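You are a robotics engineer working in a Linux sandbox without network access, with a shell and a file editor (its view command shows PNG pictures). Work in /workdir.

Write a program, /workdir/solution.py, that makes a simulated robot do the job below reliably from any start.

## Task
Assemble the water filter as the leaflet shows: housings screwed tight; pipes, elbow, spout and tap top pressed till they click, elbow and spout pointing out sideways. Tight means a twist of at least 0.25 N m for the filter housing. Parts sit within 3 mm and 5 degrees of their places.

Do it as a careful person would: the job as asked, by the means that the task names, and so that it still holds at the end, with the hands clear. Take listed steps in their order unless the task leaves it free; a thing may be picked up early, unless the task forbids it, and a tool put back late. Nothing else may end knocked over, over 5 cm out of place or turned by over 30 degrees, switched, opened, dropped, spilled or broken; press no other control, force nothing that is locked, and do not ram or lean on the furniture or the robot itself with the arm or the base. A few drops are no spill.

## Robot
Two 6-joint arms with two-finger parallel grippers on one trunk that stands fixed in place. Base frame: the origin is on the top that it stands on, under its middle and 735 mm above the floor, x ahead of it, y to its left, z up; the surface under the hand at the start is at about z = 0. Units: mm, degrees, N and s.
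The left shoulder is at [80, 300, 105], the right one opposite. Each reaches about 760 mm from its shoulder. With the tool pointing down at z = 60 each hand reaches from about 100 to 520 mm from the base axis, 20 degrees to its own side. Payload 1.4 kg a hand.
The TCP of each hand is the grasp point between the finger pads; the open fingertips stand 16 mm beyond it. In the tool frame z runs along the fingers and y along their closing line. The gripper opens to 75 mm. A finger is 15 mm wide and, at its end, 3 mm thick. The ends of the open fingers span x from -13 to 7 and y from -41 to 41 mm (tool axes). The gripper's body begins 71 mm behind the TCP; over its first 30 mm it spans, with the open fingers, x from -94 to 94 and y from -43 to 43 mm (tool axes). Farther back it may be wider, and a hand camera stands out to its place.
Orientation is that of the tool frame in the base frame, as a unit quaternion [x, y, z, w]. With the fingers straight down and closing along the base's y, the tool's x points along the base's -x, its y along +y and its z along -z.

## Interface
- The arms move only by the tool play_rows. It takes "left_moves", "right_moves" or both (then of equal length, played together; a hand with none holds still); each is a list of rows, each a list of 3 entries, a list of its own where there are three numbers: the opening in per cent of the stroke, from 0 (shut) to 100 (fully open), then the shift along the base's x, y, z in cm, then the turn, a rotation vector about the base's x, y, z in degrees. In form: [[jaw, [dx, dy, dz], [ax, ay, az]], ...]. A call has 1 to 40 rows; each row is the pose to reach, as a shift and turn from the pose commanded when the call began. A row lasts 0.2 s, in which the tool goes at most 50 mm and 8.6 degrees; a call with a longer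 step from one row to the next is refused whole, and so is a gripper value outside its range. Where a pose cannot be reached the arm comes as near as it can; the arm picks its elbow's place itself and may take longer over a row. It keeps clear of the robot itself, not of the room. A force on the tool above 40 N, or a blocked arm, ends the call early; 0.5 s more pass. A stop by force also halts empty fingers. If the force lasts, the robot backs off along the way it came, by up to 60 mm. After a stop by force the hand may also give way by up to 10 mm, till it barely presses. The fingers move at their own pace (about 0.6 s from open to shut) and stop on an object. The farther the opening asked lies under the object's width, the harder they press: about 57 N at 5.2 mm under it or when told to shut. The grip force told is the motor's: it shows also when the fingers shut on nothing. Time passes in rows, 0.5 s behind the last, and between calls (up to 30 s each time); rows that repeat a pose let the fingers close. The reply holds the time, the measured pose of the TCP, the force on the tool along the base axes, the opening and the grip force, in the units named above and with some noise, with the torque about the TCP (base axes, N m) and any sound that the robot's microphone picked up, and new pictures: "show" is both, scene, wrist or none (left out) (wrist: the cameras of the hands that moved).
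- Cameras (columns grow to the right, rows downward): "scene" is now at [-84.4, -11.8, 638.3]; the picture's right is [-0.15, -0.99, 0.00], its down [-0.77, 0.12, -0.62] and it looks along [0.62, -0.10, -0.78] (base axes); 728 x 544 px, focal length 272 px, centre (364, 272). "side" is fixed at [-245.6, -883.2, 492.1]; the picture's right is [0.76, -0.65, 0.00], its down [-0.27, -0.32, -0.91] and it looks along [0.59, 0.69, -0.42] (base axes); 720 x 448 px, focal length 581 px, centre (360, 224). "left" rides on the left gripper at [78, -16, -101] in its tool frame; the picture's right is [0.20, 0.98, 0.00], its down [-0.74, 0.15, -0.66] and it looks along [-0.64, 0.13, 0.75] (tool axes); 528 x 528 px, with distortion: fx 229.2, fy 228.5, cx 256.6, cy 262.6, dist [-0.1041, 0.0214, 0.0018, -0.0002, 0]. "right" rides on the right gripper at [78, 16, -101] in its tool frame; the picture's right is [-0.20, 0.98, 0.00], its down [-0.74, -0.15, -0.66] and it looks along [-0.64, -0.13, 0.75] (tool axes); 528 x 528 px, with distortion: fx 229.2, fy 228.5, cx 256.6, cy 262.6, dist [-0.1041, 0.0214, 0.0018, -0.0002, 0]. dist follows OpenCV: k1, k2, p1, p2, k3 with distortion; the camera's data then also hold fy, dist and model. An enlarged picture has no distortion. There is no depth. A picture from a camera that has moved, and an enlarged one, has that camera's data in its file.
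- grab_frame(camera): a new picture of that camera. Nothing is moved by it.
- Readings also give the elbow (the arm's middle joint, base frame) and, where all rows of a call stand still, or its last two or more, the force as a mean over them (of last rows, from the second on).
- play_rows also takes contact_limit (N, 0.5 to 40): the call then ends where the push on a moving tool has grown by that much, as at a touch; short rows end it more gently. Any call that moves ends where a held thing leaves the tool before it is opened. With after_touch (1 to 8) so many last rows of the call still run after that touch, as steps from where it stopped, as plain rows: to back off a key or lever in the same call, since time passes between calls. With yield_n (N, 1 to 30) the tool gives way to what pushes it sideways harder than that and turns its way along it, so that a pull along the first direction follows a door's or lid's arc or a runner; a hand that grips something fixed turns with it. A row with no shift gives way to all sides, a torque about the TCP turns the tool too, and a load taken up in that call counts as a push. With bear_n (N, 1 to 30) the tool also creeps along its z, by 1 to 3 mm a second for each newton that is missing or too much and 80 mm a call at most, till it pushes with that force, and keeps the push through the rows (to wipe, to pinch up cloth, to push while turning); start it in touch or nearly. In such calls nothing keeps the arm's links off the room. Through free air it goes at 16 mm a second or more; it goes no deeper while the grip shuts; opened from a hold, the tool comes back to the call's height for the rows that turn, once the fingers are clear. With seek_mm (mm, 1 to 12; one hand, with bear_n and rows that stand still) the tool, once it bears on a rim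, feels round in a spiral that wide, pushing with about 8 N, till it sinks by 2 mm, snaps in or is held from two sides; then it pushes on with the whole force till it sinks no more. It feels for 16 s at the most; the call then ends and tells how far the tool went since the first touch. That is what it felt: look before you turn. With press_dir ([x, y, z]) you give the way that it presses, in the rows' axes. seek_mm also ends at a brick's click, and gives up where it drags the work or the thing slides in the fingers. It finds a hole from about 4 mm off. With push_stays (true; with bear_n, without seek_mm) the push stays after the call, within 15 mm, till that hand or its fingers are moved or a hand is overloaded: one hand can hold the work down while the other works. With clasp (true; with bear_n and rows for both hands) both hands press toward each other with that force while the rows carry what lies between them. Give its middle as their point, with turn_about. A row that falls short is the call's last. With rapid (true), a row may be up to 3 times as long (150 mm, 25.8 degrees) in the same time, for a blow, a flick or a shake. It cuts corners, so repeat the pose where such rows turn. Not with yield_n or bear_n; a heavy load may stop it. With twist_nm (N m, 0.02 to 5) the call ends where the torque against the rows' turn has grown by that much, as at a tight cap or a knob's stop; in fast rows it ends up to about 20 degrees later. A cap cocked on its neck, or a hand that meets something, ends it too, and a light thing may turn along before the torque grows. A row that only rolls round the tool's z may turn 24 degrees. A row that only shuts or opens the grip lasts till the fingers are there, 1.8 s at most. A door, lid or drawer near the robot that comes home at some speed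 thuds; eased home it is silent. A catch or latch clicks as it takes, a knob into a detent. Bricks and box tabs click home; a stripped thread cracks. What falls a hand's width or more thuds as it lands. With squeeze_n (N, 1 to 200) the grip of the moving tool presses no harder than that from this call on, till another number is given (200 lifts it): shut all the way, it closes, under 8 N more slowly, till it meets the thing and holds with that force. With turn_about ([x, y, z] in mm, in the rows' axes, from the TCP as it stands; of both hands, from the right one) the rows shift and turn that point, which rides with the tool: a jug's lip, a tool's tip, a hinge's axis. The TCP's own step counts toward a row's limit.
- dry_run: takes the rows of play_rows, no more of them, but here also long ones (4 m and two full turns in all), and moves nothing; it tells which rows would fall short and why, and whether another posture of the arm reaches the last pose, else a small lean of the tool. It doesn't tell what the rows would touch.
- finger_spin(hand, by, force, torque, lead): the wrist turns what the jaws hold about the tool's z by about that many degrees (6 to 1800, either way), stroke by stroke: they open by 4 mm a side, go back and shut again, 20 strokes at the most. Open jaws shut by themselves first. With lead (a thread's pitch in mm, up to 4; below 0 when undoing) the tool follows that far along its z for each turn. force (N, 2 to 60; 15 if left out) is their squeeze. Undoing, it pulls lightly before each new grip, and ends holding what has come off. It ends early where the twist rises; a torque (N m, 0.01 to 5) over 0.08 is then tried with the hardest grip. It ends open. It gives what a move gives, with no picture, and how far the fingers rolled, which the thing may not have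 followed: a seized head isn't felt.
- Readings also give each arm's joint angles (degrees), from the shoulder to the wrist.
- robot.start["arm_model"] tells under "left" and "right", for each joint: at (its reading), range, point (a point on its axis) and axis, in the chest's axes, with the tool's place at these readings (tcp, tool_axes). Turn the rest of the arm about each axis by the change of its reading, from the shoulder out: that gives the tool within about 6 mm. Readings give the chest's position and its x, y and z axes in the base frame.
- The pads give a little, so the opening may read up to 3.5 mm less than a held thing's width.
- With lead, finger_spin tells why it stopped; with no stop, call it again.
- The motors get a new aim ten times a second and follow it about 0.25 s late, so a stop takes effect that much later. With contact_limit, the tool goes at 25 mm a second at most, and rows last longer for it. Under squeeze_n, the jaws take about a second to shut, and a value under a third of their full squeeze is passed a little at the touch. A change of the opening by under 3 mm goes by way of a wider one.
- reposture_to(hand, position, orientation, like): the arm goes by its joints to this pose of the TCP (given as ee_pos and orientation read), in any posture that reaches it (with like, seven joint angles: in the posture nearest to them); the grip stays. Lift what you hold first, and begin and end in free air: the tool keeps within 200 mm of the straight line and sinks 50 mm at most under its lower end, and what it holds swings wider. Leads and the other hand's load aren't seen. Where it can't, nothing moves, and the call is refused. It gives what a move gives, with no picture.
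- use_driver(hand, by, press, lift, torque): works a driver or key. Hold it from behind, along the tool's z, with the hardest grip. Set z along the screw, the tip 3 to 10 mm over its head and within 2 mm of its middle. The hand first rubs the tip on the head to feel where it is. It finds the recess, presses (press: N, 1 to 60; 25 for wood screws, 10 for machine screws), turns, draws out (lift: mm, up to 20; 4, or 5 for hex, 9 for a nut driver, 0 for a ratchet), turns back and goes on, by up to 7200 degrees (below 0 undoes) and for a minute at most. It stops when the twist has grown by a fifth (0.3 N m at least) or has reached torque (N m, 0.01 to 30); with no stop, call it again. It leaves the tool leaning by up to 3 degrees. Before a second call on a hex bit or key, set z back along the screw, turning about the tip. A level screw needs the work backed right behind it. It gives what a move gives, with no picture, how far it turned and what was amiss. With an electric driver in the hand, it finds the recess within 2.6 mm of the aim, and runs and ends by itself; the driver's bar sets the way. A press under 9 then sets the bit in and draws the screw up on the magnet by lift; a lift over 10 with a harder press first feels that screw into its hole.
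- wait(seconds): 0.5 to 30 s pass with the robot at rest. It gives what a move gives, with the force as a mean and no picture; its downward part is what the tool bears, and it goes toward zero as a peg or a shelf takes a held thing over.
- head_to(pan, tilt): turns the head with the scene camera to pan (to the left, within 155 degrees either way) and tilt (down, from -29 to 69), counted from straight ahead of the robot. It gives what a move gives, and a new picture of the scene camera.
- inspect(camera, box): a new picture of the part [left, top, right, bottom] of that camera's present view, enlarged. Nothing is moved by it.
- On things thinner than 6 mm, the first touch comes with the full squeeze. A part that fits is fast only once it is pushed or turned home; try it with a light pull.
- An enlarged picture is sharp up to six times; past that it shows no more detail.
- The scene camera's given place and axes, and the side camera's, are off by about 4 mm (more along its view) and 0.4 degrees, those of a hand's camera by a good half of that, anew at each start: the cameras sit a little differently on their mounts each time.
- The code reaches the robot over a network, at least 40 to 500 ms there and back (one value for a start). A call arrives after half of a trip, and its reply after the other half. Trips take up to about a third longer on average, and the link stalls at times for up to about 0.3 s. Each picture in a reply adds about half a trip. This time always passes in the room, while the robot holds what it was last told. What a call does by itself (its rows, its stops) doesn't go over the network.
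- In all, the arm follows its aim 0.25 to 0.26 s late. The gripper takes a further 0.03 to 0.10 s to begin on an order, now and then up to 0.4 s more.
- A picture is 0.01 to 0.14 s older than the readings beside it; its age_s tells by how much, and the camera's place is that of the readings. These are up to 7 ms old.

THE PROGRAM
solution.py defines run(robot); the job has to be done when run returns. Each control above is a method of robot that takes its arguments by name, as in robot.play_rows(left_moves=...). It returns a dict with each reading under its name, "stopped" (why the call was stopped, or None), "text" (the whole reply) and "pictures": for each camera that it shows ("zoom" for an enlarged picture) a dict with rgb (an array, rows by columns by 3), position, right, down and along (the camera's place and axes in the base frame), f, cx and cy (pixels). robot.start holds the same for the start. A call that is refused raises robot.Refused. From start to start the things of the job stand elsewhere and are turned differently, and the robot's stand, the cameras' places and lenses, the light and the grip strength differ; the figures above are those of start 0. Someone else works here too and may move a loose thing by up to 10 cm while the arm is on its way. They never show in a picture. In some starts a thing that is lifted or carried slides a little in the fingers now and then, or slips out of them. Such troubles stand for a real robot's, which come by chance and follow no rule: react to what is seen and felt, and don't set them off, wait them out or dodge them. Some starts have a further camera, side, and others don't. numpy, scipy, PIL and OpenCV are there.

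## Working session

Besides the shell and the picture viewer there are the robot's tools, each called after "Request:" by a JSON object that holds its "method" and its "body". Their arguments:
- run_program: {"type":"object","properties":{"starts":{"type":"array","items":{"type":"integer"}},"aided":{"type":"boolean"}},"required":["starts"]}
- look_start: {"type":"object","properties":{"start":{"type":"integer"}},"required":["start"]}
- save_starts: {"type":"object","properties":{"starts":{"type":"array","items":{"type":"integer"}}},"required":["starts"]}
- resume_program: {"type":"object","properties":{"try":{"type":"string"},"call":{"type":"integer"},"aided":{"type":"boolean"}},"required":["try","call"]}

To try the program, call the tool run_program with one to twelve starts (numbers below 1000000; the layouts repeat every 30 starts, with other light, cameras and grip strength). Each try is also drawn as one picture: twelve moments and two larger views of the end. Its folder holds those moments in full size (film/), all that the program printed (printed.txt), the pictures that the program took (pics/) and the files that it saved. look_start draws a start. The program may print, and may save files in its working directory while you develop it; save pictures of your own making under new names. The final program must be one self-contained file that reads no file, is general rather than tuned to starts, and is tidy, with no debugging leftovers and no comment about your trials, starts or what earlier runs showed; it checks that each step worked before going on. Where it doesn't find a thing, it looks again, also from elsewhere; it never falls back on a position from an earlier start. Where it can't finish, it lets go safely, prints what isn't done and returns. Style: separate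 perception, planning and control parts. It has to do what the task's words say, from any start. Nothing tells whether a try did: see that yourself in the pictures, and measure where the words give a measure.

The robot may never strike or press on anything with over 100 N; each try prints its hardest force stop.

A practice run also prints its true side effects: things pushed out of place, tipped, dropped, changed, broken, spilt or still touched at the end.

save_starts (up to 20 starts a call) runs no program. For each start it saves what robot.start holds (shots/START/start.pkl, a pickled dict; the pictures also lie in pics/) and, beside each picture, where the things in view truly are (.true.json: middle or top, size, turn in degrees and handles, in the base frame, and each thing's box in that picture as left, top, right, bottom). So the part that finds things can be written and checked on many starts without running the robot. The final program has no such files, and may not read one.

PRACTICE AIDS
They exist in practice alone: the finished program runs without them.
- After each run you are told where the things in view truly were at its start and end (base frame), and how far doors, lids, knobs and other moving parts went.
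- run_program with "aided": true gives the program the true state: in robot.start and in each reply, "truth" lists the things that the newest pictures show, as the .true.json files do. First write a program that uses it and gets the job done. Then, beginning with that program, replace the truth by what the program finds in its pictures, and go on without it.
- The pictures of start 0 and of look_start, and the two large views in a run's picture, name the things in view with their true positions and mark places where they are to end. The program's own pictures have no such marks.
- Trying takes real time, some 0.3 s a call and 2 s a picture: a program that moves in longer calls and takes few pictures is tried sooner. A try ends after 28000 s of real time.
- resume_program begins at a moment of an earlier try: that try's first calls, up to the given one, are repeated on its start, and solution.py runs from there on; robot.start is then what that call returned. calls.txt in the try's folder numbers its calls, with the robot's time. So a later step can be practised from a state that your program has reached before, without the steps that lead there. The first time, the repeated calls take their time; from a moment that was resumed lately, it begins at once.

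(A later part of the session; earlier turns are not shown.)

```bash
cd /workdir; wc -l src/*.py; ls; ls exp
```

```text
    55 src/devlog.py
   184 src/s10_geometry.py
   220 src/s20_shapes.py
   234 src/s25_catalogue.py
   299 src/s30_vision.py
   402 src/s40_finding.py
   136 src/s50_calibration.py
   474 src/s60_grasps.py
   109 src/s65_paths.py
   201 src/s70_arm.py
   248 src/s80_eyes.py
   384 src/s85_hands.py
   212 src/s90_job.py
  3158 total
L
build.py
exp
mont.py
pics
runs
shots
solution.py
src
start0
v
__pycache__
basefit.pkl
basefit.py
basefit2.py
basefit3.py
ck.py
dev.py
dim2.py
dims.py
e1.py
e2.py
e3.py
e4.py
ed.py
fix1.py
fix2.py
fix3.py
fix4.py
grip1.py
kin0.py
kin2.py
kin3.py
kinfit.py
lint.py
meas.py
partfit.py
plan1.py
plan2.py
plan3.py
plan4.py
plan5.py
probe.py
probe2.py
probe3.py
r1.py
r2.py
rest1.py
sl.sh
st1.py
surv.py
surv2.py
t1.py
t2.py
t3.py
top.py
why.py
why2.py
world0.pkl
world1.pkl
world2.pkl
world3.pkl
world4.pkl
world5.pkl
world6.pkl
world7.pkl
world8.pkl
world9.pkl
```

```bash
cd /workdir; cat src/s25_catalogue.py
```

```text
from s20_shapes import *  #DEV

# ======================================================================================
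# CATALOGUE: the parts, the base, the work board and the robot's own body.
# A part's frame has its origin at the bottom and z up, as it stands once it is fitted.
# ======================================================================================


def tipped(*degrees, axis=0):
    return [turn(axis, angle * DEG) for angle in degrees]


class Kind:
    """A sort of part.
    grips: (a, b, half width, closing direction or None for any) lines along which it may be pinched.
    rests: the ways it lies on a flat top. leans: further ways to look for it.
    entry: how far it slides into its place. hover: the height above its place from which it is lowered.
    drop: how far above its place it may be let go. finish: what makes it fast. pinned: it enters by a pin.
    sure: the share of its outline that a clear sighting shows."""

    def __init__(self, name, solids, colour, grips, rests, entry, drop, leans=(), twin=None, is_round=True,
                 hover=None, finish=None, body=None, sure=0.55, pinned=False):
        self.name, self.shape, self.colour, self.grips = name, Shape(solids), colour, grips
        self.rests, self.leans, self.is_round, self.finish, self.sure = rests, list(leans), is_round, finish, sure
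        self.entry, self.drop, self.hover, self.pinned = entry, drop, hover or entry + 13.0, pinned
        self.leeway = 0.0 if finish else drop - 3.0
        self.twins = np.array([np.eye(4)] + ([] if twin is None else [twin]))
        self.body = Rods.of(body) if body else self.shape.rods
        self.hull = thinned(self.shape.skin, np.clip(self.shape.reach / 5, 4.0, 10.0))
        self.corners = self.shape.skin[ConvexHull(self.shape.skin).vertices]

    def equals(self, steps):
        """Moves that leave the part looking the same."""
        spins = turn(2, np.arange(steps if self.is_round else 1) * 2 * math.pi / steps)
        return (self.twins[:, None] @ spins).reshape(-1, 4, 4)

    def apart(self, A, B):
        """The distance and the angle between two poses of the part."""
        best = []
        for twin in self.twins:
            C = A @ twin
            angle = angle_between(C[:3, 2], B[:3, 2]) if self.is_round else norm(difference(C, B)[3:])
            best.append((angle, norm(apply(C, self.shape.middle) - apply(B, self.shape.middle))))
        return min(best)[::-1]

    def levelled(self, T):
        """The pose turned about the part's middle to the nearest way of lying on a flat top."""
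        up, ups = T[2, :3], (np.array(self.rests)[:, None] @ self.twins)[..., 2, :3].reshape(-1, 3)
        if self.is_round:
            ups = np.c_[np.outer(norm(ups[:, :2]), unit(up[:2] + 1e-9)), ups[:, 2]]
        nearest = ups[(ups @ up).argmax()]
        rotation = exp_rotation(unit(np.cross(nearest, up)) * angle_between(nearest, up))
        return T @ pose(rotation, self.shape.middle - rotation @ self.shape.middle)


def end_for_end(length):
    return shift(z=length) @ turn(0, math.pi)


def cartridge_kind(name, tint):
    return Kind(name, [rod(0, 100, 18.05, tint, bore=6.1)], tint, [(30, 100, 18.0, None)], tipped(0, 90),
                entry=24.1, drop=3.0, twin=end_for_end(100.0))


def spout_solids():
    arc = [(30 - 30 * math.cos(t), 0, 143 + 30 * math.sin(t)) for t in np.linspace(0, math.pi, 9)]
    bends = [(0, 0, 52)] + arc + [(60, 0, 128)]
    return ([rod(0, 14, 4.8, CHROME, rims=(1, 0)), rod(14, 46, 12.0, CHROME), rod(46, 52, 12.0, CHROME, 5.5, rims=(0, 0))]
            + [rod(a, b, 5.0, CHROME, rims=(0, b is bends[-1])) for a, b in zip(bends, bends[1:])])


def pipe_solids():
    solids = [rod((-14.5, 0, 26.4), (14.5, 0, 26.4), 6.0, BLUE, rims=(0, 0))]
    for x in (-20, 20):
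        solids += [rod((x, 0, 0), (x, 0, 13.2), 3.85, BLUE, rims=(1, 0)), rod((x, 0, 13.2), (x, 0, 34.5), 6.5, NEUTRAL)]
    return solids


RING = Kind("seal ring", [rod(0, 4.6, 29.5, RED, bore=24.7)], RED, [(0, 4.6, 29.5, None)], tipped(0),
            entry=16.9, drop=9.0, leans=tipped(15, 30, 45, 60, 80), twin=end_for_end(4.6), sure=0.65)
SEDIMENT = cartridge_kind("white sediment cartridge", WHITE)
CARBON = cartridge_kind("black carbon cartridge", BLACK)
RESIN = cartridge_kind("orange resin cartridge", ORANGE)
GUIDE = Kind("top guide", [rod(0, 9.5, 5.4, NEUTRAL, rims=(1, 0)), rod(9.5, 19.8, 16.0, NEUTRAL),
                           rod(19.8, 23, 16.0, NEUTRAL, 13.0, rims=(0, 1))], NEUTRAL,
             [(9.5, 19.8, 16.0, None)], tipped(0, 41.5, 90, 180), entry=9.5, drop=5.2, pinned=True)
HOUSING = Kind("housing", [rod(0, 16, 27.6, BLUE, bore=25.4), rod(16, 96.7, 27.2, ANY, rims=(0, 0), clear=True),
                           rod(96.7, 116, 27.4, BLUE), rod(116, 119, 27.4, BLUE, 24.5, rims=(0, 1))], BLUE,
               [(40, 116, 27.4, None)], tipped(0, 90, 180), entry=13.2, drop=10.2, hover=122.0, finish="screw",
               body=[rod(0, 119, 27.6, BLUE)], sure=0.45)
PIPE = Kind("link pipe", pipe_solids(), BLUE,
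            [((-13, 0, 26.4), (13, 0, 26.4), 6.0, None), (13.2, 34.5, 26.5, EX)]
            + [((x - 3.5, 0, 17.25), (x + 3.5, 0, 17.25), 17.25, EZ) for x in (-20, 20)], tipped(0, 90, 180),
            entry=10.2, drop=5.0, leans=tipped(60, 120), twin=turn(2, math.pi), is_round=False, finish="click", sure=0.5,
            pinned=True)
ELBOW = Kind("elbow", [rod(0, 13.2, 3.85, GREEN, rims=(1, 0)), rod(13.2, 36.5, 7.2, GREEN),
                       rod((5, 0, 28.2), (26.2, 0, 28.2), 5.2, GREEN, rims=(0, 1))], GREEN,
             [(13.2, 36.5, 7.2, None), ((9.5, 0, 23), (9.5, 0, 33.4), 16.7, EX), (1.0, 11.0, 3.85, EX),
              ((11, 0, 28.2), (25.5, 0, 28.2), 5.2, EZ), ((-3.5, 0, 18.25), (3.5, 0, 18.25), 18.25, EZ)],
             [turn(0, side * 90 * DEG) @ turn(2, side * -4.4 * DEG) for side in (1, -1)] + tipped(180),
             entry=10.2, drop=5.0, leans=tipped(0, 55, -55) + tipped(-90, axis=1), is_round=False, finish="click",
             pinned=True)
TRIM = Kind("trim ring", [rod(0, 11.5, 20.0, CHROME, bore=10.65)], CHROME, [(0, 11.5, 20.0, None)], tipped(0),
            entry=12.8, drop=6.0, leans=tipped(25, 50, 90), twin=end_for_end(11.5), sure=0.52)
SPOUT = Kind("spout", spout_solids(), CHROME, [(14, 46, 12.0, None), (54, 140, 5.0, None)], tipped(93, -93),
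             entry=14.0, drop=5.0, is_round=False, finish="click", sure=0.42, pinned=True)
SPOUT_STEM = Shape(spout_solids()[:4])
TAP = Kind("tap top", [rod(0, 20, 16.0, BLUE, bore=4.0, bores=(1, 0)), rod(20, 22, 16.0, BLUE, 14.0, rims=(0, 1))],
           BLUE, [(0, 20, 16.0, None)], tipped(0, 90, 180), entry=13.9, drop=6.0, leans=tipped(25), finish="click")

# The base's frame: origin in the middle of its top, x toward the spout.
NECKS = [(x, 27.0) for x in (-110.0, -25.0, 60.0)]
SOCKETS = [(x, -44.0) for x in (-140.0, -87.5, -47.5, -2.5, 37.5)]
BASE_HEIGHT = 36.7
BASE_BLOCK = Block.box((-165, -70, -BASE_HEIGHT), (165, 70, 0))


def upright(xy, height, radius, bore=0.0, foot=0.0, tint=NEUTRAL, rims=(1, 1)):
    return rod((*xy, foot), (*xy, height), radius, tint, bore=bore, rims=rims, bores=(0, 1))


def base_shape():
    solids = [upright(xy, 16.9, 23.75, 19.4) for xy in NECKS] + [upright(xy, 24.1, 5.42, rims=(0, 1)) for xy in NECKS]
    solids += [upright(xy, 9.6, 8.43, 4.3) for xy in SOCKETS] + [upright((135, 30), 12.8, 9.9, 5.33)]
    solids += [upright((135, -40), 3.5, 11.0), upright((135, -40), 16.4, 3.6, foot=3.5, tint=ANY, rims=(0, 1))]
    lines = [((-158, s * 69.85, -2.9), (158, s * 69.85, -2.9), s * EY, EZ, NEUTRAL) for s in (1, -1)]
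    lines += [((s * 164.7, -63, -2.9), (s * 164.7, 63, -2.9), s * EX, EZ, NEUTRAL) for s in (1, -1)]
    return Shape(solids, lines, [Block.box((-162, -67, -BASE_HEIGHT), (162, 67, -3.5))])


BASE = base_shape()

# The leaflet's steps in their order: the kind of part and its place on the base.
STEPS = ([(RING, shift(*xy)) for xy in NECKS]
         + [(kind, shift(*xy)) for kind, xy in zip((SEDIMENT, CARBON, RESIN), NECKS)]
         + [(GUIDE, shift(*xy, 90.5)) for xy in NECKS]
         + [(HOUSING, shift(*xy, 3.7)) for xy in NECKS]
         + [(PIPE, shift(x, -44.0, -0.6)) for x in (-67.5, 17.5)]
         + [(ELBOW, shift(-140.0, -44.0, -0.6) @ turn(2, math.pi)), (TRIM, shift(135.0, 30.0)),
            (SPOUT, shift(135.0, 30.0, -1.2)), (TAP, shift(135.0, -40.0, 2.5))])

# Where a part can be stood upright, loose and turned any way, to be taken anew.
SPARE_SOCKETS = {ELBOW: [shift(-140.0, -44.0, -0.6), shift(135.0, 30.0, -0.4)], SPOUT: [shift(135.0, 30.0, -1.2)]}
THREAD_PITCH, THREAD_TURNS = 3.0, 3.0

# The board's frame: origin on its top, x away from the robot. Holders, leaflet and walls are fixed to it.
BOARD_TOP = 12.0
BOARD_BLOCK = Block.box((-133.5, -449, -60), (371, 449, 0))
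LEAFLET_BLOCK = Block([(x, y, z) for y in (-19, -443) for x, z in ((177, 0), (330, 264), (371, 264), (371, 0))])
HOLDERS = [[upright((-78.8, y), 12.3, 11.15, 6.1) for y in (225.1, 310.2, 395.2)],
           [upright((6.2, y), 10.6, 9.9, 4.7) for y in (-214.9, -254.9, -299.9, -339.9)] + [upright((8.2, -406.8), 10.6, 9.9, 4.7)],
           [upright((96.4, -240.0), 31.5, 17.0, 12.6)]]
RAILS = [rod((x, y - 31, 4.4), (x, y + 31, 4.4), 3.6, NEUTRAL) for x in (-95.5, -63.0) for y in (-225, -310, -395)]
BOARD = Shape(sum(HOLDERS, []), [((-133.3, -440, -1), (-133.3, 440, -1), -EX, EZ, ANY),
                                 ((371.4, 20, -1), (371.4, 440, -1), EX, EZ, ANY),
                                 ((-120, 449.1, -1), (360, 449.1, -1), EY, EZ, ANY),
                                 ((-120, -449.1, -1), (150, -449.1, -1), -EY, EZ, ANY),
                                 ((177.1, -20, 2), (177.1, -441, 2), -EZ, -EX, NEUTRAL)])
BOARD_RIM = Rods.of([rod((*a, -5), (*b, -5), 6.0, ANY) for a, b in zip(
    ((-133, -449), (-133, 449), (371, 620), (371, -449)), ((-133, 449), (371, 449), (371, -449), (-133, -449)))])
TABLE_HALF_WIDTH = 620.0
BOARD_SOLIDS = ([BOARD_BLOCK, LEAFLET_BLOCK, Rods.of(RAILS)] + [Rods.of(group) for group in HOLDERS]
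                + [Block.box((372, -2000, -500), (900, 2000, 1500)),
                   Block.box((-1500, TABLE_HALF_WIDTH + 5, -500), (900, 2000, 1500))])

# What stands still in the robot's frame: the table, the head's pole and the feet of the arms.
TABLE_BLOCK = Block.box((-2000, -2000, -500), (2000, 2000, 0))
ROBOT_SOLIDS = [Rods.of([rod((0, 0, 0), (0, 0, 40), 58, ANY), rod((0, 0, 0), (-90, 0, 700), 34, ANY)])]
for foot in ARM_FOOT.values():
    ROBOT_SOLIDS += [Block.box(foot + (-38, -105, -5), foot + (42, 105, 8)),
                     Rods.of([rod(foot, foot + (0, 0, 70), 46, ANY)])]
SELF_MARGIN = 11.0
KEEP_OUT = [solid.grown(SELF_MARGIN) if isinstance(solid, Rods) else solid for solid in ROBOT_SOLIDS]

# The hand in the tool frame. A finger by its sections: z, the x of its back edge, its thickness.
FINGER_FRONT, FINGER_TIP, FULL_OPENING = 6.5, 16.0, 75.0
FINGER_SECTIONS = np.array([(16, -8, 3), (8, -13, 4.5), (0, -20, 6), (-10, -29, 8), (-23, -40, 12), (-42, -61, 18),
                            (-53, -96, 23), (-68, -96, 23)], float)


def finger_back(z):
    return np.interp(-z, -FINGER_SECTIONS[:, 0], FINGER_SECTIONS[:, 1])


def hand_spheres():
    """Rows of x, y, z, radius, the finger that the sphere moves with, and the gap to leave round it."""
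    rows = []
    for z in (14.4, 10.5, 5.5, -1.5, -10.5, -22.0, -37.0, -56.0):
        r = np.interp(-z, -FINGER_SECTIONS[:, 0], FINGER_SECTIONS[:, 2]) / 2
        back, front = finger_back(z) + r, FINGER_FRONT - r
        rows += [(x, side * r, z, r, side, np.interp(-z, (-10, 20, 56), (0.7, 2.0, 4.0))) for side in (1, -1)
                 for x in np.linspace(back, front, 2 + int((front - back) / max(5.0, 2.2 * r)))]
    rows += [(x, y, -75, 15, 0, 4) for x in (-80, -56, -32, -9) for y in (-29, 0, 29)]
    rows += [(-44, 0, z, 30, 0, 5) for z in (-105, -135, -165)] + [(-80, 0, -97, 17, 0, 5)]
    rows += [(x, 0, -116 + 0.1 * x, 11, 0, 4) for x in (-5, 15, 35, 55)] + [(78, 0, -104, 22, 0, 4)]
    return np.array(rows, float)


HAND = hand_spheres()
FINGERTIPS = HAND[:, 2] > 0.0
HAND_SAMPLE = (np.arange(len(HAND)) % 3 == 0) | (HAND[:, 2] < -90.0)
CAMERA_SIDE = {"left": -16.0, "right": 16.0}
# Spheres that cover the arm: the link that they ride on, x, y, z, radius.
ARM = np.array([(1, 0, 0, z, 46) for z in (130, 195, 264)] + [(2, -55, 0, z, 42) for z in (15, 70, 130, 190)]
               + [(2, -60, y, 245, 36) for y in (-18, 18)] + [(3, 0, 0, 40, 36), (3, 0, 0, 74, 36), (3, -55, 0, 74, 34)], float)


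def hand_points(hand, opening):
    """The centres of the hand's spheres in the tool frame, for one opening or for several."""
    points = HAND[:, :3] + np.asarray(opening, float)[..., None, None] / 2 * HAND[:, 4:5] * EY
    points[..., 1] += CAMERA_SIDE[hand] * np.clip((HAND[:, 0] + 5) / 83, 0, 1) * (HAND[:, 2] < -100)
    return points


def arm_points(frames):
    return np.stack([apply(frames[int(row[0])], row[1:4]) for row in ARM], -2)


def arm_solid(hand, q):
    """A whole arm as rods."""
    f = link_frames(hand, q)
    ends = [((0, 0, 0, 50), (0, 20, 0, 105), 46), ((1, 0, 0, -25), (1, 0, 0, 290), 46), ((2, -55, 0, -20), (2, -60, 0, 270), 42),
            ((3, 0, 0, 0), (3, -15, 0, 100), 46), ((6, -44, 0, -166), (6, -44, 0, -55), 62), ((6, -12, 0, -60), (6, -4, 0, 16), 52),
            ((6, -10, 0, -112), (6, 96, 0, -104), 34)]
    return Rods.of([rod(apply(f[a[0]], a[1:]), apply(f[b[0]], b[1:]), radius, ANY) for a, b, radius in ends])


@functools.lru_cache(maxsize=64)
def finger_screens(opening):
    """The two fingers as solids that hide things from the hand's camera, a little larger than they are."""
    front = [(x, y, z + 2.0 * (z > 15)) for z, back, thick in FINGER_SECTIONS[:6]
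             for x in (back - 2.0, FINGER_FRONT + 1.5) for y in (-0.8, thick + 2.0)]
    rear = [(x, y, z) for x in (-98, FINGER_FRONT + 1.5) for y in (-1, 25) for z in (-48, -70)]
    return [Block((np.array(corners) + (0, opening / 2, 0)) * (1, side, 1)) for side in (1, -1) for corners in (front, rear)]
```

```bash
cd /workdir; cat src/s40_finding.py
```

```text
from s30_vision import *  #DEV

# ======================================================================================
# PERCEPTION, HIGH LEVEL: the model of the table, and finding things in pictures.
# ======================================================================================

FAINT = 0.68


class Part:
    """One part: loose, held, or in a place on the base. T is its pose in the robot's frame.
    finished: nothing is left to do to it. wound: by how much it has been screwed on."""

    def __init__(self, kind, T, doubtful=False):
        self.kind, self.T, self.doubtful, self.place, self.held = kind, T, doubtful, None, False
        self.finished, self.wound = False, 0.0

    @property
    def middle(self):
        return apply(self.T, self.kind.shape.middle)

    def solid(self):
        return self.kind.body.moved(self.T)

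    def screen(self):
        return self.kind.shape.opaque.moved(self.T)


class World:
    """What is known of the things on the table.
    refuted: (kind, point) of sightings that a close look did not bear out. shunned: tool poses that gave trouble."""

    def __init__(self, board):
        self.board, self.base, self.parts = board, None, []
        self.refuted, self.shunned = [], []
        self.fixed = [TABLE_BLOCK] + KEEP_OUT + [solid.moved(board) for solid in BOARD_SOLIDS]
        self.floors = [TABLE_BLOCK, self.fixed[1 + len(ROBOT_SOLIDS)]]
        self.fittings = ROBOT_SOLIDS + [solid.moved(board) for solid in BOARD_SOLIDS[1:-2]]

    def set_base(self, T):
        self.base = T
        for part in self.parts:
            if part.place is not None:
                part.T = T @ part.place

    def standing(self, without=()):
        return [part for part in self.parts if not part.held and part not in without]

    def loose(self, kind=None):
        return [part for part in self.standing() if part.place is None and kind in (None, part.kind)]

    def base_solids(self):
        return [] if self.base is None else [BASE_BLOCK.moved(self.base), BASE.rods.moved(self.base)]

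    def obstacles(self, without=()):
        return Obstacles(self.fixed + self.base_solids() + [part.solid() for part in self.standing(without)])

    def screens(self, without=(), base=True):
        """The solids that can hide something."""
        solids = [part.screen() for part in self.standing(without)]
        return solids + self.fittings[-4:] + (self.base_solids() if base else [])

    def floor(self, points):
        """The height of the table or of the board under points."""
        low, high = BOARD_BLOCK.bounds()
        local = points[..., :2] - self.board[:2, 3]
        return BOARD_TOP * ((local > low[:2]) & (local < high[:2])).all(-1)

    def over_base(self, points):
        return (np.abs(apply(inverse(self.base), points)[..., :2]) < BASE_BLOCK.bounds()[1][:2]).all(-1)

    def socket_under(self, part):
        """The pose of a loose part that stands in a socket of the base, turned as it is; None if it does not."""
        local = inverse(self.base) @ part.T
        for socket in SPARE_SOCKETS.get(part.kind, []):
            if norm((local - socket)[:3, 3] * (1.0, 1.0, 0.5)) < 7.0 and local[2, 2] > 0.9:
                return self.base @ socket @ turn(2, math.atan2(local[1, 0] - local[0, 1], local[0, 0] + local[1, 1]))

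    def settled(self, part):
        """The pose in which a part comes to rest when it is let go in a socket or just over the table."""
        socketed, T = self.socket_under(part), part.kind.levelled(part.T)
        if socketed is not None:
            return socketed
        return lifted(T, (self.floor(part.middle) - apply(T, part.kind.corners)[:, 2].min()) * EZ)

    def on_table(self, points):
        local = points[..., :2] - self.board[:2, 3]
        return (points[..., 0] > 20.0) & (local[..., 0] < 370.0) & (np.abs(local[..., 1]) < TABLE_HALF_WIDTH)


def from_above(view, height, low, high, step):
    """The colours of a level plane as a map (rows along x), and where on it each cell lies."""
    x, y = np.meshgrid(np.arange(low[0], high[0], step), np.arange(low[1], high[1], step), indexing="ij")
    cells = np.stack([x, y, np.full_like(x, height)], -1)
    return sample(view.colours(), view.project(cells)), cells


def rough_board(view):
    """The board is the tan rectangle on the grey table."""
    colours, cells = from_above(view, BOARD_TOP, (60, -1000), (700, 1000), 4.0)
    tan = np.log((colours[..., 0] + 5) / (colours[..., 2] + 5))
    tan = np.where(np.abs(tan) > 0.55, 0.0, tan).astype(np.float32)
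    low, high = BOARD_BLOCK.bounds()
    rim, depth, width = 10, 70, round((high[1] - low[1]) / 4)
    pattern = np.full((rim + depth, width + 2 * rim), -1.0, np.float32)
    pattern[rim:, rim:-rim] = 0.0
    pattern[rim:, rim:-rim] = -pattern.sum() / (depth * width)
    match = cv2.filter2D(tan, -1, pattern, anchor=(0, 0))[:-rim - depth, :-width - 2 * rim]
    row, column = np.unravel_index(match.argmax(), match.shape)
    return pose(position=cells[row + rim, column + rim] - (low[0] + 2, low[1] + 2, 0))


def white_balance(view, board):
    """The leaflet's paper tells the colour of the light."""
    across, up = np.meshgrid(np.linspace(-430, -30, 40), np.linspace(0.05, 0.6, 12))
    paper = np.stack([177 + 153 * up, across, 264 * up], -1).reshape(1, -1, 3)
    colours = sample(view.colours(), view.project(apply(board, paper[0]))[None])[0]
    white = np.median(colours[colours.sum(1) >= np.median(colours.sum(1))], 0)
    return np.clip(white / white[1], 0.85, 1.15)


def measure_board(views, rough):
    """Fits the board, which is level and square to the robot. Returns its pose and the correction of the camera."""
    seen, _ = fit_pose(rough, lambda T: [Outline(v, BOARD, T) for v in views], rough, information(12.0, 0.6),
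                       widths=(14.0, 9.0, 6.0, 3.0, 1.5, 1.0))
    eye = pose(position=views[0].eye)
    board = eye @ pose(seen[:3, :3].T) @ inverse(eye) @ seen
    board[2, 3] = BOARD_TOP
    return board, board @ inverse(seen)


def quality(outlines, slack=1.5):
    """The share of outlines that lies on edges, and the evidence (mm of edge) that this gives."""
    found, length = sum(outline.tally(slack) for outline in outlines) + np.array([0.0, 1e-6])
    return found / length, found - 0.3 * length


def base_guesses(view, world):
    """Likely poses of the base, a white slab with dark necks, in a view of the whole table."""
    step, size = 4.0, 101
    top = world.board[:3, 3] + (0, 0, BASE_HEIGHT)
    colours, cells = from_above(view, top[2], top[:2] - (400, 700), top[:2] + (370, 700), step)
    white = np.log(colours.min(-1) + 10) + np.log(0.6 + 0.4 * tint_likeness(colours, NEUTRAL))
    flat = cells.reshape(-1, 3)
    unseen = view.covered(world.fittings[:6]).astype(np.float32)
    unseen = (sample(unseen, view.project(cells)) > 0) | ~world.on_table(flat).reshape(white.shape)
    white = np.where(unseen, np.median(white[~unseen]), white).astype(np.float32)
    grid = np.stack(np.meshgrid(*[(np.arange(size) - size // 2) * step] * 2, indexing="ij"), -1)
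    guesses = []
    for yaw in np.arange(0, 360, 5) * DEG:
        local = grid @ turn(2, yaw)[:2, :2]
        border = (np.abs(local) - (165, 70)).max(-1)
        necks = np.min([norm(local - xy) for xy in NECKS], 0) < 22
        light, dark = (border < -3) & ~necks, (border > 8) & (border < 28)
        pattern = light / light.sum() - 0.6 * dark / dark.sum() - 0.4 * necks / necks.sum()
        match = cv2.filter2D(white, -1, pattern.astype(np.float32), borderType=cv2.BORDER_REPLICATE)
        guesses.append((match.max(), pose(position=flat[match.argmax()]) @ turn(2, yaw)))
    guesses.sort(key=lambda guess: -guess[0])
    chosen = []
    for _, T in guesses:
        if all(norm(difference(T, C) * (1, 1, 1, 150, 150, 150)) > 35 for C in chosen):
            chosen.append(T)
    return chosen[:4] + [chosen[0] @ turn(2, math.pi)]


def fit_base(views, world, T, firmness, widths):
    screens = world.screens(base=False)
    outlines_at = lambda T: [Outline(view, BASE, T, screens) for view in views]
    T, gained = fit_pose(T, outlines_at, T, firmness, widths)
    return T, gained, quality(outlines_at(T))


def find_base(wide, views, world):
    """The pose of the base, or None."""
    firmness, halves = information((15.0, 15.0, 2.0), (1.2, 1.2, 5.0)), [view.halved() for view in views]
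    fits = [fit_base(halves, world, T, firmness, (8.0, 5.0, 3.0, 1.5)) for T in base_guesses(wide, world)]
    T, _, (share, _) = fit_base(views, world, max(fits, key=lambda fit: fit[2][1])[0], firmness, (3.0, 1.5, 1.0))
    return T if share > 0.4 else None


@functools.lru_cache(maxsize=None)
def attitudes(kind):
    """The ways in which a loose part may be turned about its middle, closely enough for a search:
    the number of the rest or lean, the rotation, and the height of the middle."""
    shape, chosen = search_shape(kind), []
    count = 4 * int(np.clip(round(shape.reach / 6), 3, 15))
    for group, rest in enumerate(kind.rests[:1] if kind is SPOUT else kind.rests + kind.leans):
        for T in turn(2, np.arange(count) * 2 * math.pi / count) @ rest @ pose(position=-shape.middle):
            if all(kind.apart(T, C)[1] > 1.2 * math.pi / count for g, C, _ in chosen if g == group):
                chosen.append((group, T, -apply(T, shape.skin)[:, 2].min()))
    return chosen


def search_shape(kind):
    return SPOUT_STEM if kind is SPOUT else kind.shape


def search_maps(view, kind, known):
    """The view's edges as far as they could be those of the part."""
    maps = view.edge_maps(2)
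    if kind.colour in (RED, GREEN, BLUE, ORANGE):
        width = 2 * round((9.0 if kind is PIPE else 1.0) / view.table_scale()) + 5
        likeness = np.where(known, 0.0, view.tint(kind.colour)).astype(np.float32)
        maps = (maps * (0.2 + 0.8 * cv2.dilate(likeness, np.ones((width, width), np.uint8)))).astype(np.uint8)
    return np.where(known, np.uint8(70), maps)


def standing_at(view, world, attitude, pixel):
    """The pose of a part that has its middle at a pixel and stands on the base, the board or the table."""
    _, T, height = attitude
    high = view.on_plane(pixel, height + world.base[2, 3])[0]
    if world.over_base(high):
        return lifted(T, high)
    return lifted(T, view.on_plane(pixel, height + world.floor(view.on_plane(pixel, height + BOARD_TOP)[0]))[0])


def likely_spots(view, kind, world, known, region, count):
    """Where the part's outline fits the view's edges best: scores and points. known and region are masks."""
    shape, maps = search_shape(kind), search_maps(view, kind, known)
    width = max(3, round(min(shape.reach, 32.0) / view.table_scale()))
    density = lambda mask: cv2.blur((mask & ~known).astype(np.float32), (2 * width + 1,) * 2)
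    if kind.colour in (RED, GREEN, BLUE, ORANGE):
        region = region & (density(view.tint(kind.colour) > 0.5) > 0.03)
    else:
        region = region & (density(maps.max(0) > 110) > 0.1) & (density(view.tint(kind.colour) > 0.5) > 0.2)
    stride = 2 if shape.reach < 40 else 3
    pixels = np.argwhere(region[::stride, ::stride])[:, ::-1] * stride
    cells = (pixels // 122) @ (1, 100)
    scores, choices, ways = np.zeros(len(pixels)), np.zeros(len(pixels), int), attitudes(kind)
    for name in np.unique(cells):
        members = np.nonzero(cells == name)[0]
        centre = pixels[members].mean(0).round()
        for k, way in enumerate(ways):
            outline = Outline(view, shape, standing_at(view, world, way, centre), None, max(3.5, shape.reach / 10))
            found = outline.search(pixels[members] - centre, maps)
            choices[members[found > scores[members]]] = k
            scores[members] = np.maximum(scores[members], found)
    spots = []
    while len(spots) < count and len(scores) and scores.max() > 0.3:
        k = scores.argmax()
        spots.append((scores[k], apply(standing_at(view, world, ways[choices[k]], pixels[k]), shape.middle)))
        scores[norm(pixels - pixels[k]) < 0.5 * width + 2] = 0.0
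    return spots


def come_to_rest(kind, T, eye, ground):
    """The part moved along the line of sight to the lowest place where it is clear of the ground."""
    skin = apply(T, kind.shape.skin)
    skin = skin[np.argsort(skin[:, 2])[:300]] if kind is not SPOUT else skin[::3]
    ray = eye - skin.mean(0)
    ray = ray / max(ray[2], 0.2 * norm(ray))
    rises = -skin[:, 2].min() / ray[2] + np.arange(0.0, 62.0, 2.0)
    for lot in (rises[:12], rises[12:]):
        gaps = ground.gaps(skin + lot[:, None, None] * ray, far=2.0).min(1)
        if gaps.max() > -1.2:
            k = np.argmax(gaps > -1.2)
            return lifted(T, ray * (lot[k] - gaps[k]))
    return lifted(T, ray * (rises[0] + BOARD_TOP))


def best_views(views, point, reach, count):
    """The views that have a point farthest inside them."""
    room = [min(view.project(point).min(), (view.size - view.project(point)).min()) * view.pixel_size(point)
            - 200.0 * view.hidden(point[None])[0] for view in views]
    return [views[k] for k in np.argsort(room)[::-1][:count] if room[k] > -0.5 * reach - 200.0]


def fit_resting(view, kind, T, ground, screens, tilt, widths=((3.0, 2.0), (1.5, 1.0)), shape=None):
    """Fits a part that rests on the ground, tilting it by about so many degrees: its pose and its quality."""
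    shape = shape or kind.shape
    centred = pose(position=shape.middle)
    outlines_at = lambda M: [Outline(view, shape, M @ inverse(centred), screens)]
    expected = T
    for stage in widths:
        M = come_to_rest(kind, T, view.eye, ground) @ centred
        firmness = information((8.0, 8.0, 1.5), 1.0, frame_along(view.eye - M[:3, 3]))
        firmness[3:, 3:] = information(1.0, (tilt, tilt, 15.0))[3:, 3:]
        T = fit_pose(M, outlines_at, pose(expected[:3, :3], M[:3, 3]), firmness, stage)[0] @ inverse(centred)
    outlines = outlines_at(T @ centred)
    share, evidence = quality(outlines)
    sunk = ground.gaps(apply(T, kind.hull)).min()
    doubt = min(1.0, outlines[0].share / 0.3) * ramp(sunk, -8.0, -4.0)
    return T, share * doubt, min(evidence, evidence * doubt)


def level_if_it_fits(view, kind, fit, ground, screens):
    """A fit in which the part lies flat, unless the one given is clearly better."""
    if fit[0] is None or kind.apart(kind.levelled(fit[0]), fit[0])[1] > 22 * DEG:
        return fit
    T, share, evidence = fit_resting(view, kind, kind.levelled(fit[0]), ground, screens, 0.3)
    return (T, max(share, fit[1]), max(evidence, fit[2])) if share > 0.9 * fit[1] else fit


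def turn_spout(view, T, ground, screens):
    """With its stem found, tries the spout's hook all the way round."""
    maps, tried = view.edge_maps(3), []
    shifts = np.array(list(itertools.product(range(-6, 7, 2), repeat=2)))
    for roll in np.arange(0, 360, 12) * DEG:
        rolled = T @ turn(2, roll)
        for pitch in {0.0, math.asin(np.clip(-rolled[2, 0] * 0.42 - rolled[2, 2], 0.0, 1.0))}:
            C = nudged(rolled, np.r_[0, 0, 0, pitch * unit(np.cross(rolled[:3, 2], EZ))])
            tried.append((Outline(view, SPOUT.shape, C, screens).search(shifts, maps).max(), C))
    tried.sort(key=lambda entry: -entry[0])
    return max((fit_resting(view, SPOUT, C, ground, screens, 8.0, ((6.0, 3.0), (2.0, 1.2))) for _, C in tried[:4]),
               key=lambda fit: fit[2])


def coarsened(view, scale):
    """The view halved until a pixel on the table is about so many millimetres wide."""
    while view.table_scale() < scale:
        view = view.halved()
    return view


class Finder:
    """Looks for parts in a set of views, and on top of the base only if told to."""

    def __init__(self, views, world, on_base=False):
        self.views, self.world, self.on_base = views, world, bool(on_base)
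        self.small = [coarsened(view, 0.9) for view in views]

    def spots(self, kind, count, known, near):
        found = []
        for view in self.small:
            grid = np.stack(np.meshgrid(*(np.arange(0, n, 4) for n in view.size)), -1)
            region = self.world.on_table(view.on_plane(grid, 25.0))
            if near is not None:
                region &= norm(np.cross(view.rays(grid), near[0] - view.eye)) < near[1]
            region = np.kron(region.reshape(grid.shape[:2]), np.ones((4, 4), bool))[:view.size[1], :view.size[0]]
            if region.any():
                found += likely_spots(view, kind, self.world, view.covered(known + view.screens, 1), region, count)
        chosen = []
        for _, point in sorted(found, key=lambda spot: -spot[0]):
            if all(norm(np.cross(unit(point - self.views[0].eye), point - c)) > 9.0 for c in chosen):
                chosen.append(point)
        return chosen[:count]

    def identify(self, kind, point, ground, screens, known):
        """The best fit of a part round a point: pose, share of its outline seen, evidence."""
        shape = search_shape(kind)
        fits = [(None, 0.0, -1e9)]
        for view in best_views(self.views, point, shape.reach, 1):
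            maps = view.made(("search", kind.name, len(known)), lambda: search_maps(view, kind, view.covered(known, 0)))
            span = np.arange(-5, 6) * max(1, round(1.3 / view.pixel_size(point)))
            shifts, centre, best = np.array(list(itertools.product(span, span))), view.project(point), {}
            for way in attitudes(kind):
                outline = Outline(view, shape, standing_at(view, self.world, way, centre), None, max(4.0, shape.reach / 7))
                found = outline.search(shifts, maps)
                best.setdefault(way[0], []).append((found.max(), centre + shifts[found.argmax()], way))
            ranked = [sorted(group, key=lambda entry: -entry[0]) for group in best.values()]
            tried = sorted((entry for group in ranked for entry in group[:2]), key=lambda entry: -entry[0])
            for score, pixel, way in tried[:4] + [entry for entry in tried[4:] if entry[2][0] == 0][:1]:
                if score > 0.7 * tried[0][0]:
                    T, stable = standing_at(view, self.world, way, pixel), way[0] < len(kind.rests)
                    T, share, evidence = fit_resting(view, kind, T, ground, screens, 4.0 if stable else 12.0, shape=shape)
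                    fits.append((T, share, evidence - (0.0 if stable else 4.0 + 0.08 * abs(evidence))))
            fit = max(fits, key=lambda fit: fit[2])
            if kind is SPOUT and fit[1] > 0.25:
                fit = turn_spout(view, fit[0], ground, screens)
            return level_if_it_fits(view, kind, fit, ground, screens) if fit[1] > 0.25 else fit
        return fits[0]

    def candidates(self, kind, count, near=None, without=()):
        """Fits of a part, best first. near: (point, radius) narrows the search."""
        world = self.world
        known = world.fittings + world.base_solids()[self.on_base:] + [part.screen() for part in world.standing(without)]
        rims = [BOARD_RIM.moved(world.board)] if kind.colour not in (RED, GREEN, BLUE, ORANGE) else []
        ground, screens = world.obstacles(without), world.screens(without)
        fits = [self.identify(kind, point, ground, screens, known) for point in self.spots(kind, count, known + rims, near)]
        for view in self.views:
            view.release("search")
        return sorted((fit for fit in fits if fit[1] > FAINT * kind.sure), key=lambda fit: -fit[2])

    def add(self, kind, wanted, least, near=None):
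        """Enters up to so many further parts of a kind into the world."""
        for T, share, _ in self.candidates(kind, 3 + 3 * wanted, near):
            part = Part(kind, T, doubtful=share < kind.sure)
            refuted = sum(k is kind and norm(point - part.middle) < 15.0 for k, point in self.world.refuted) > (not part.doubtful)
            if wanted and share > least and not refuted and not any(coincide(part, known) for known in self.world.standing()):
                part.share = share  #DEV
                self.world.parts.append(part)
                wanted -= 1

    def add_missing(self, near=None):
        """Clear sightings go first, so that a poor match of one kind cannot take the place of another."""
        for strictness in (1.0, FAINT):
            for kind, wanted in missing_parts(self.world).items():
                self.add(kind, wanted, kind.sure * strictness, near)


def coincide(part, known):
    """Whether a part would take up the room of another."""
    if part.kind is known.kind and norm(part.middle - known.middle) < 0.7 * min(part.kind.shape.reach, 40.0):
        return True
    return (known.solid().distance(apply(part.T, part.kind.hull)) < -0.5).mean() > 0.12


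def missing_parts(world):
    """How many parts of each kind are not accounted for, the most telling kinds first."""
    counts = {kind: sum(k is kind for k, _ in STEPS) - sum(part.kind is kind for part in world.parts)
              for kind in (HOUSING, RESIN, RING, ELBOW, PIPE, TAP, SEDIMENT, CARBON, SPOUT, TRIM, GUIDE)}
    return {kind: count for kind, count in counts.items() if count > 0}
```

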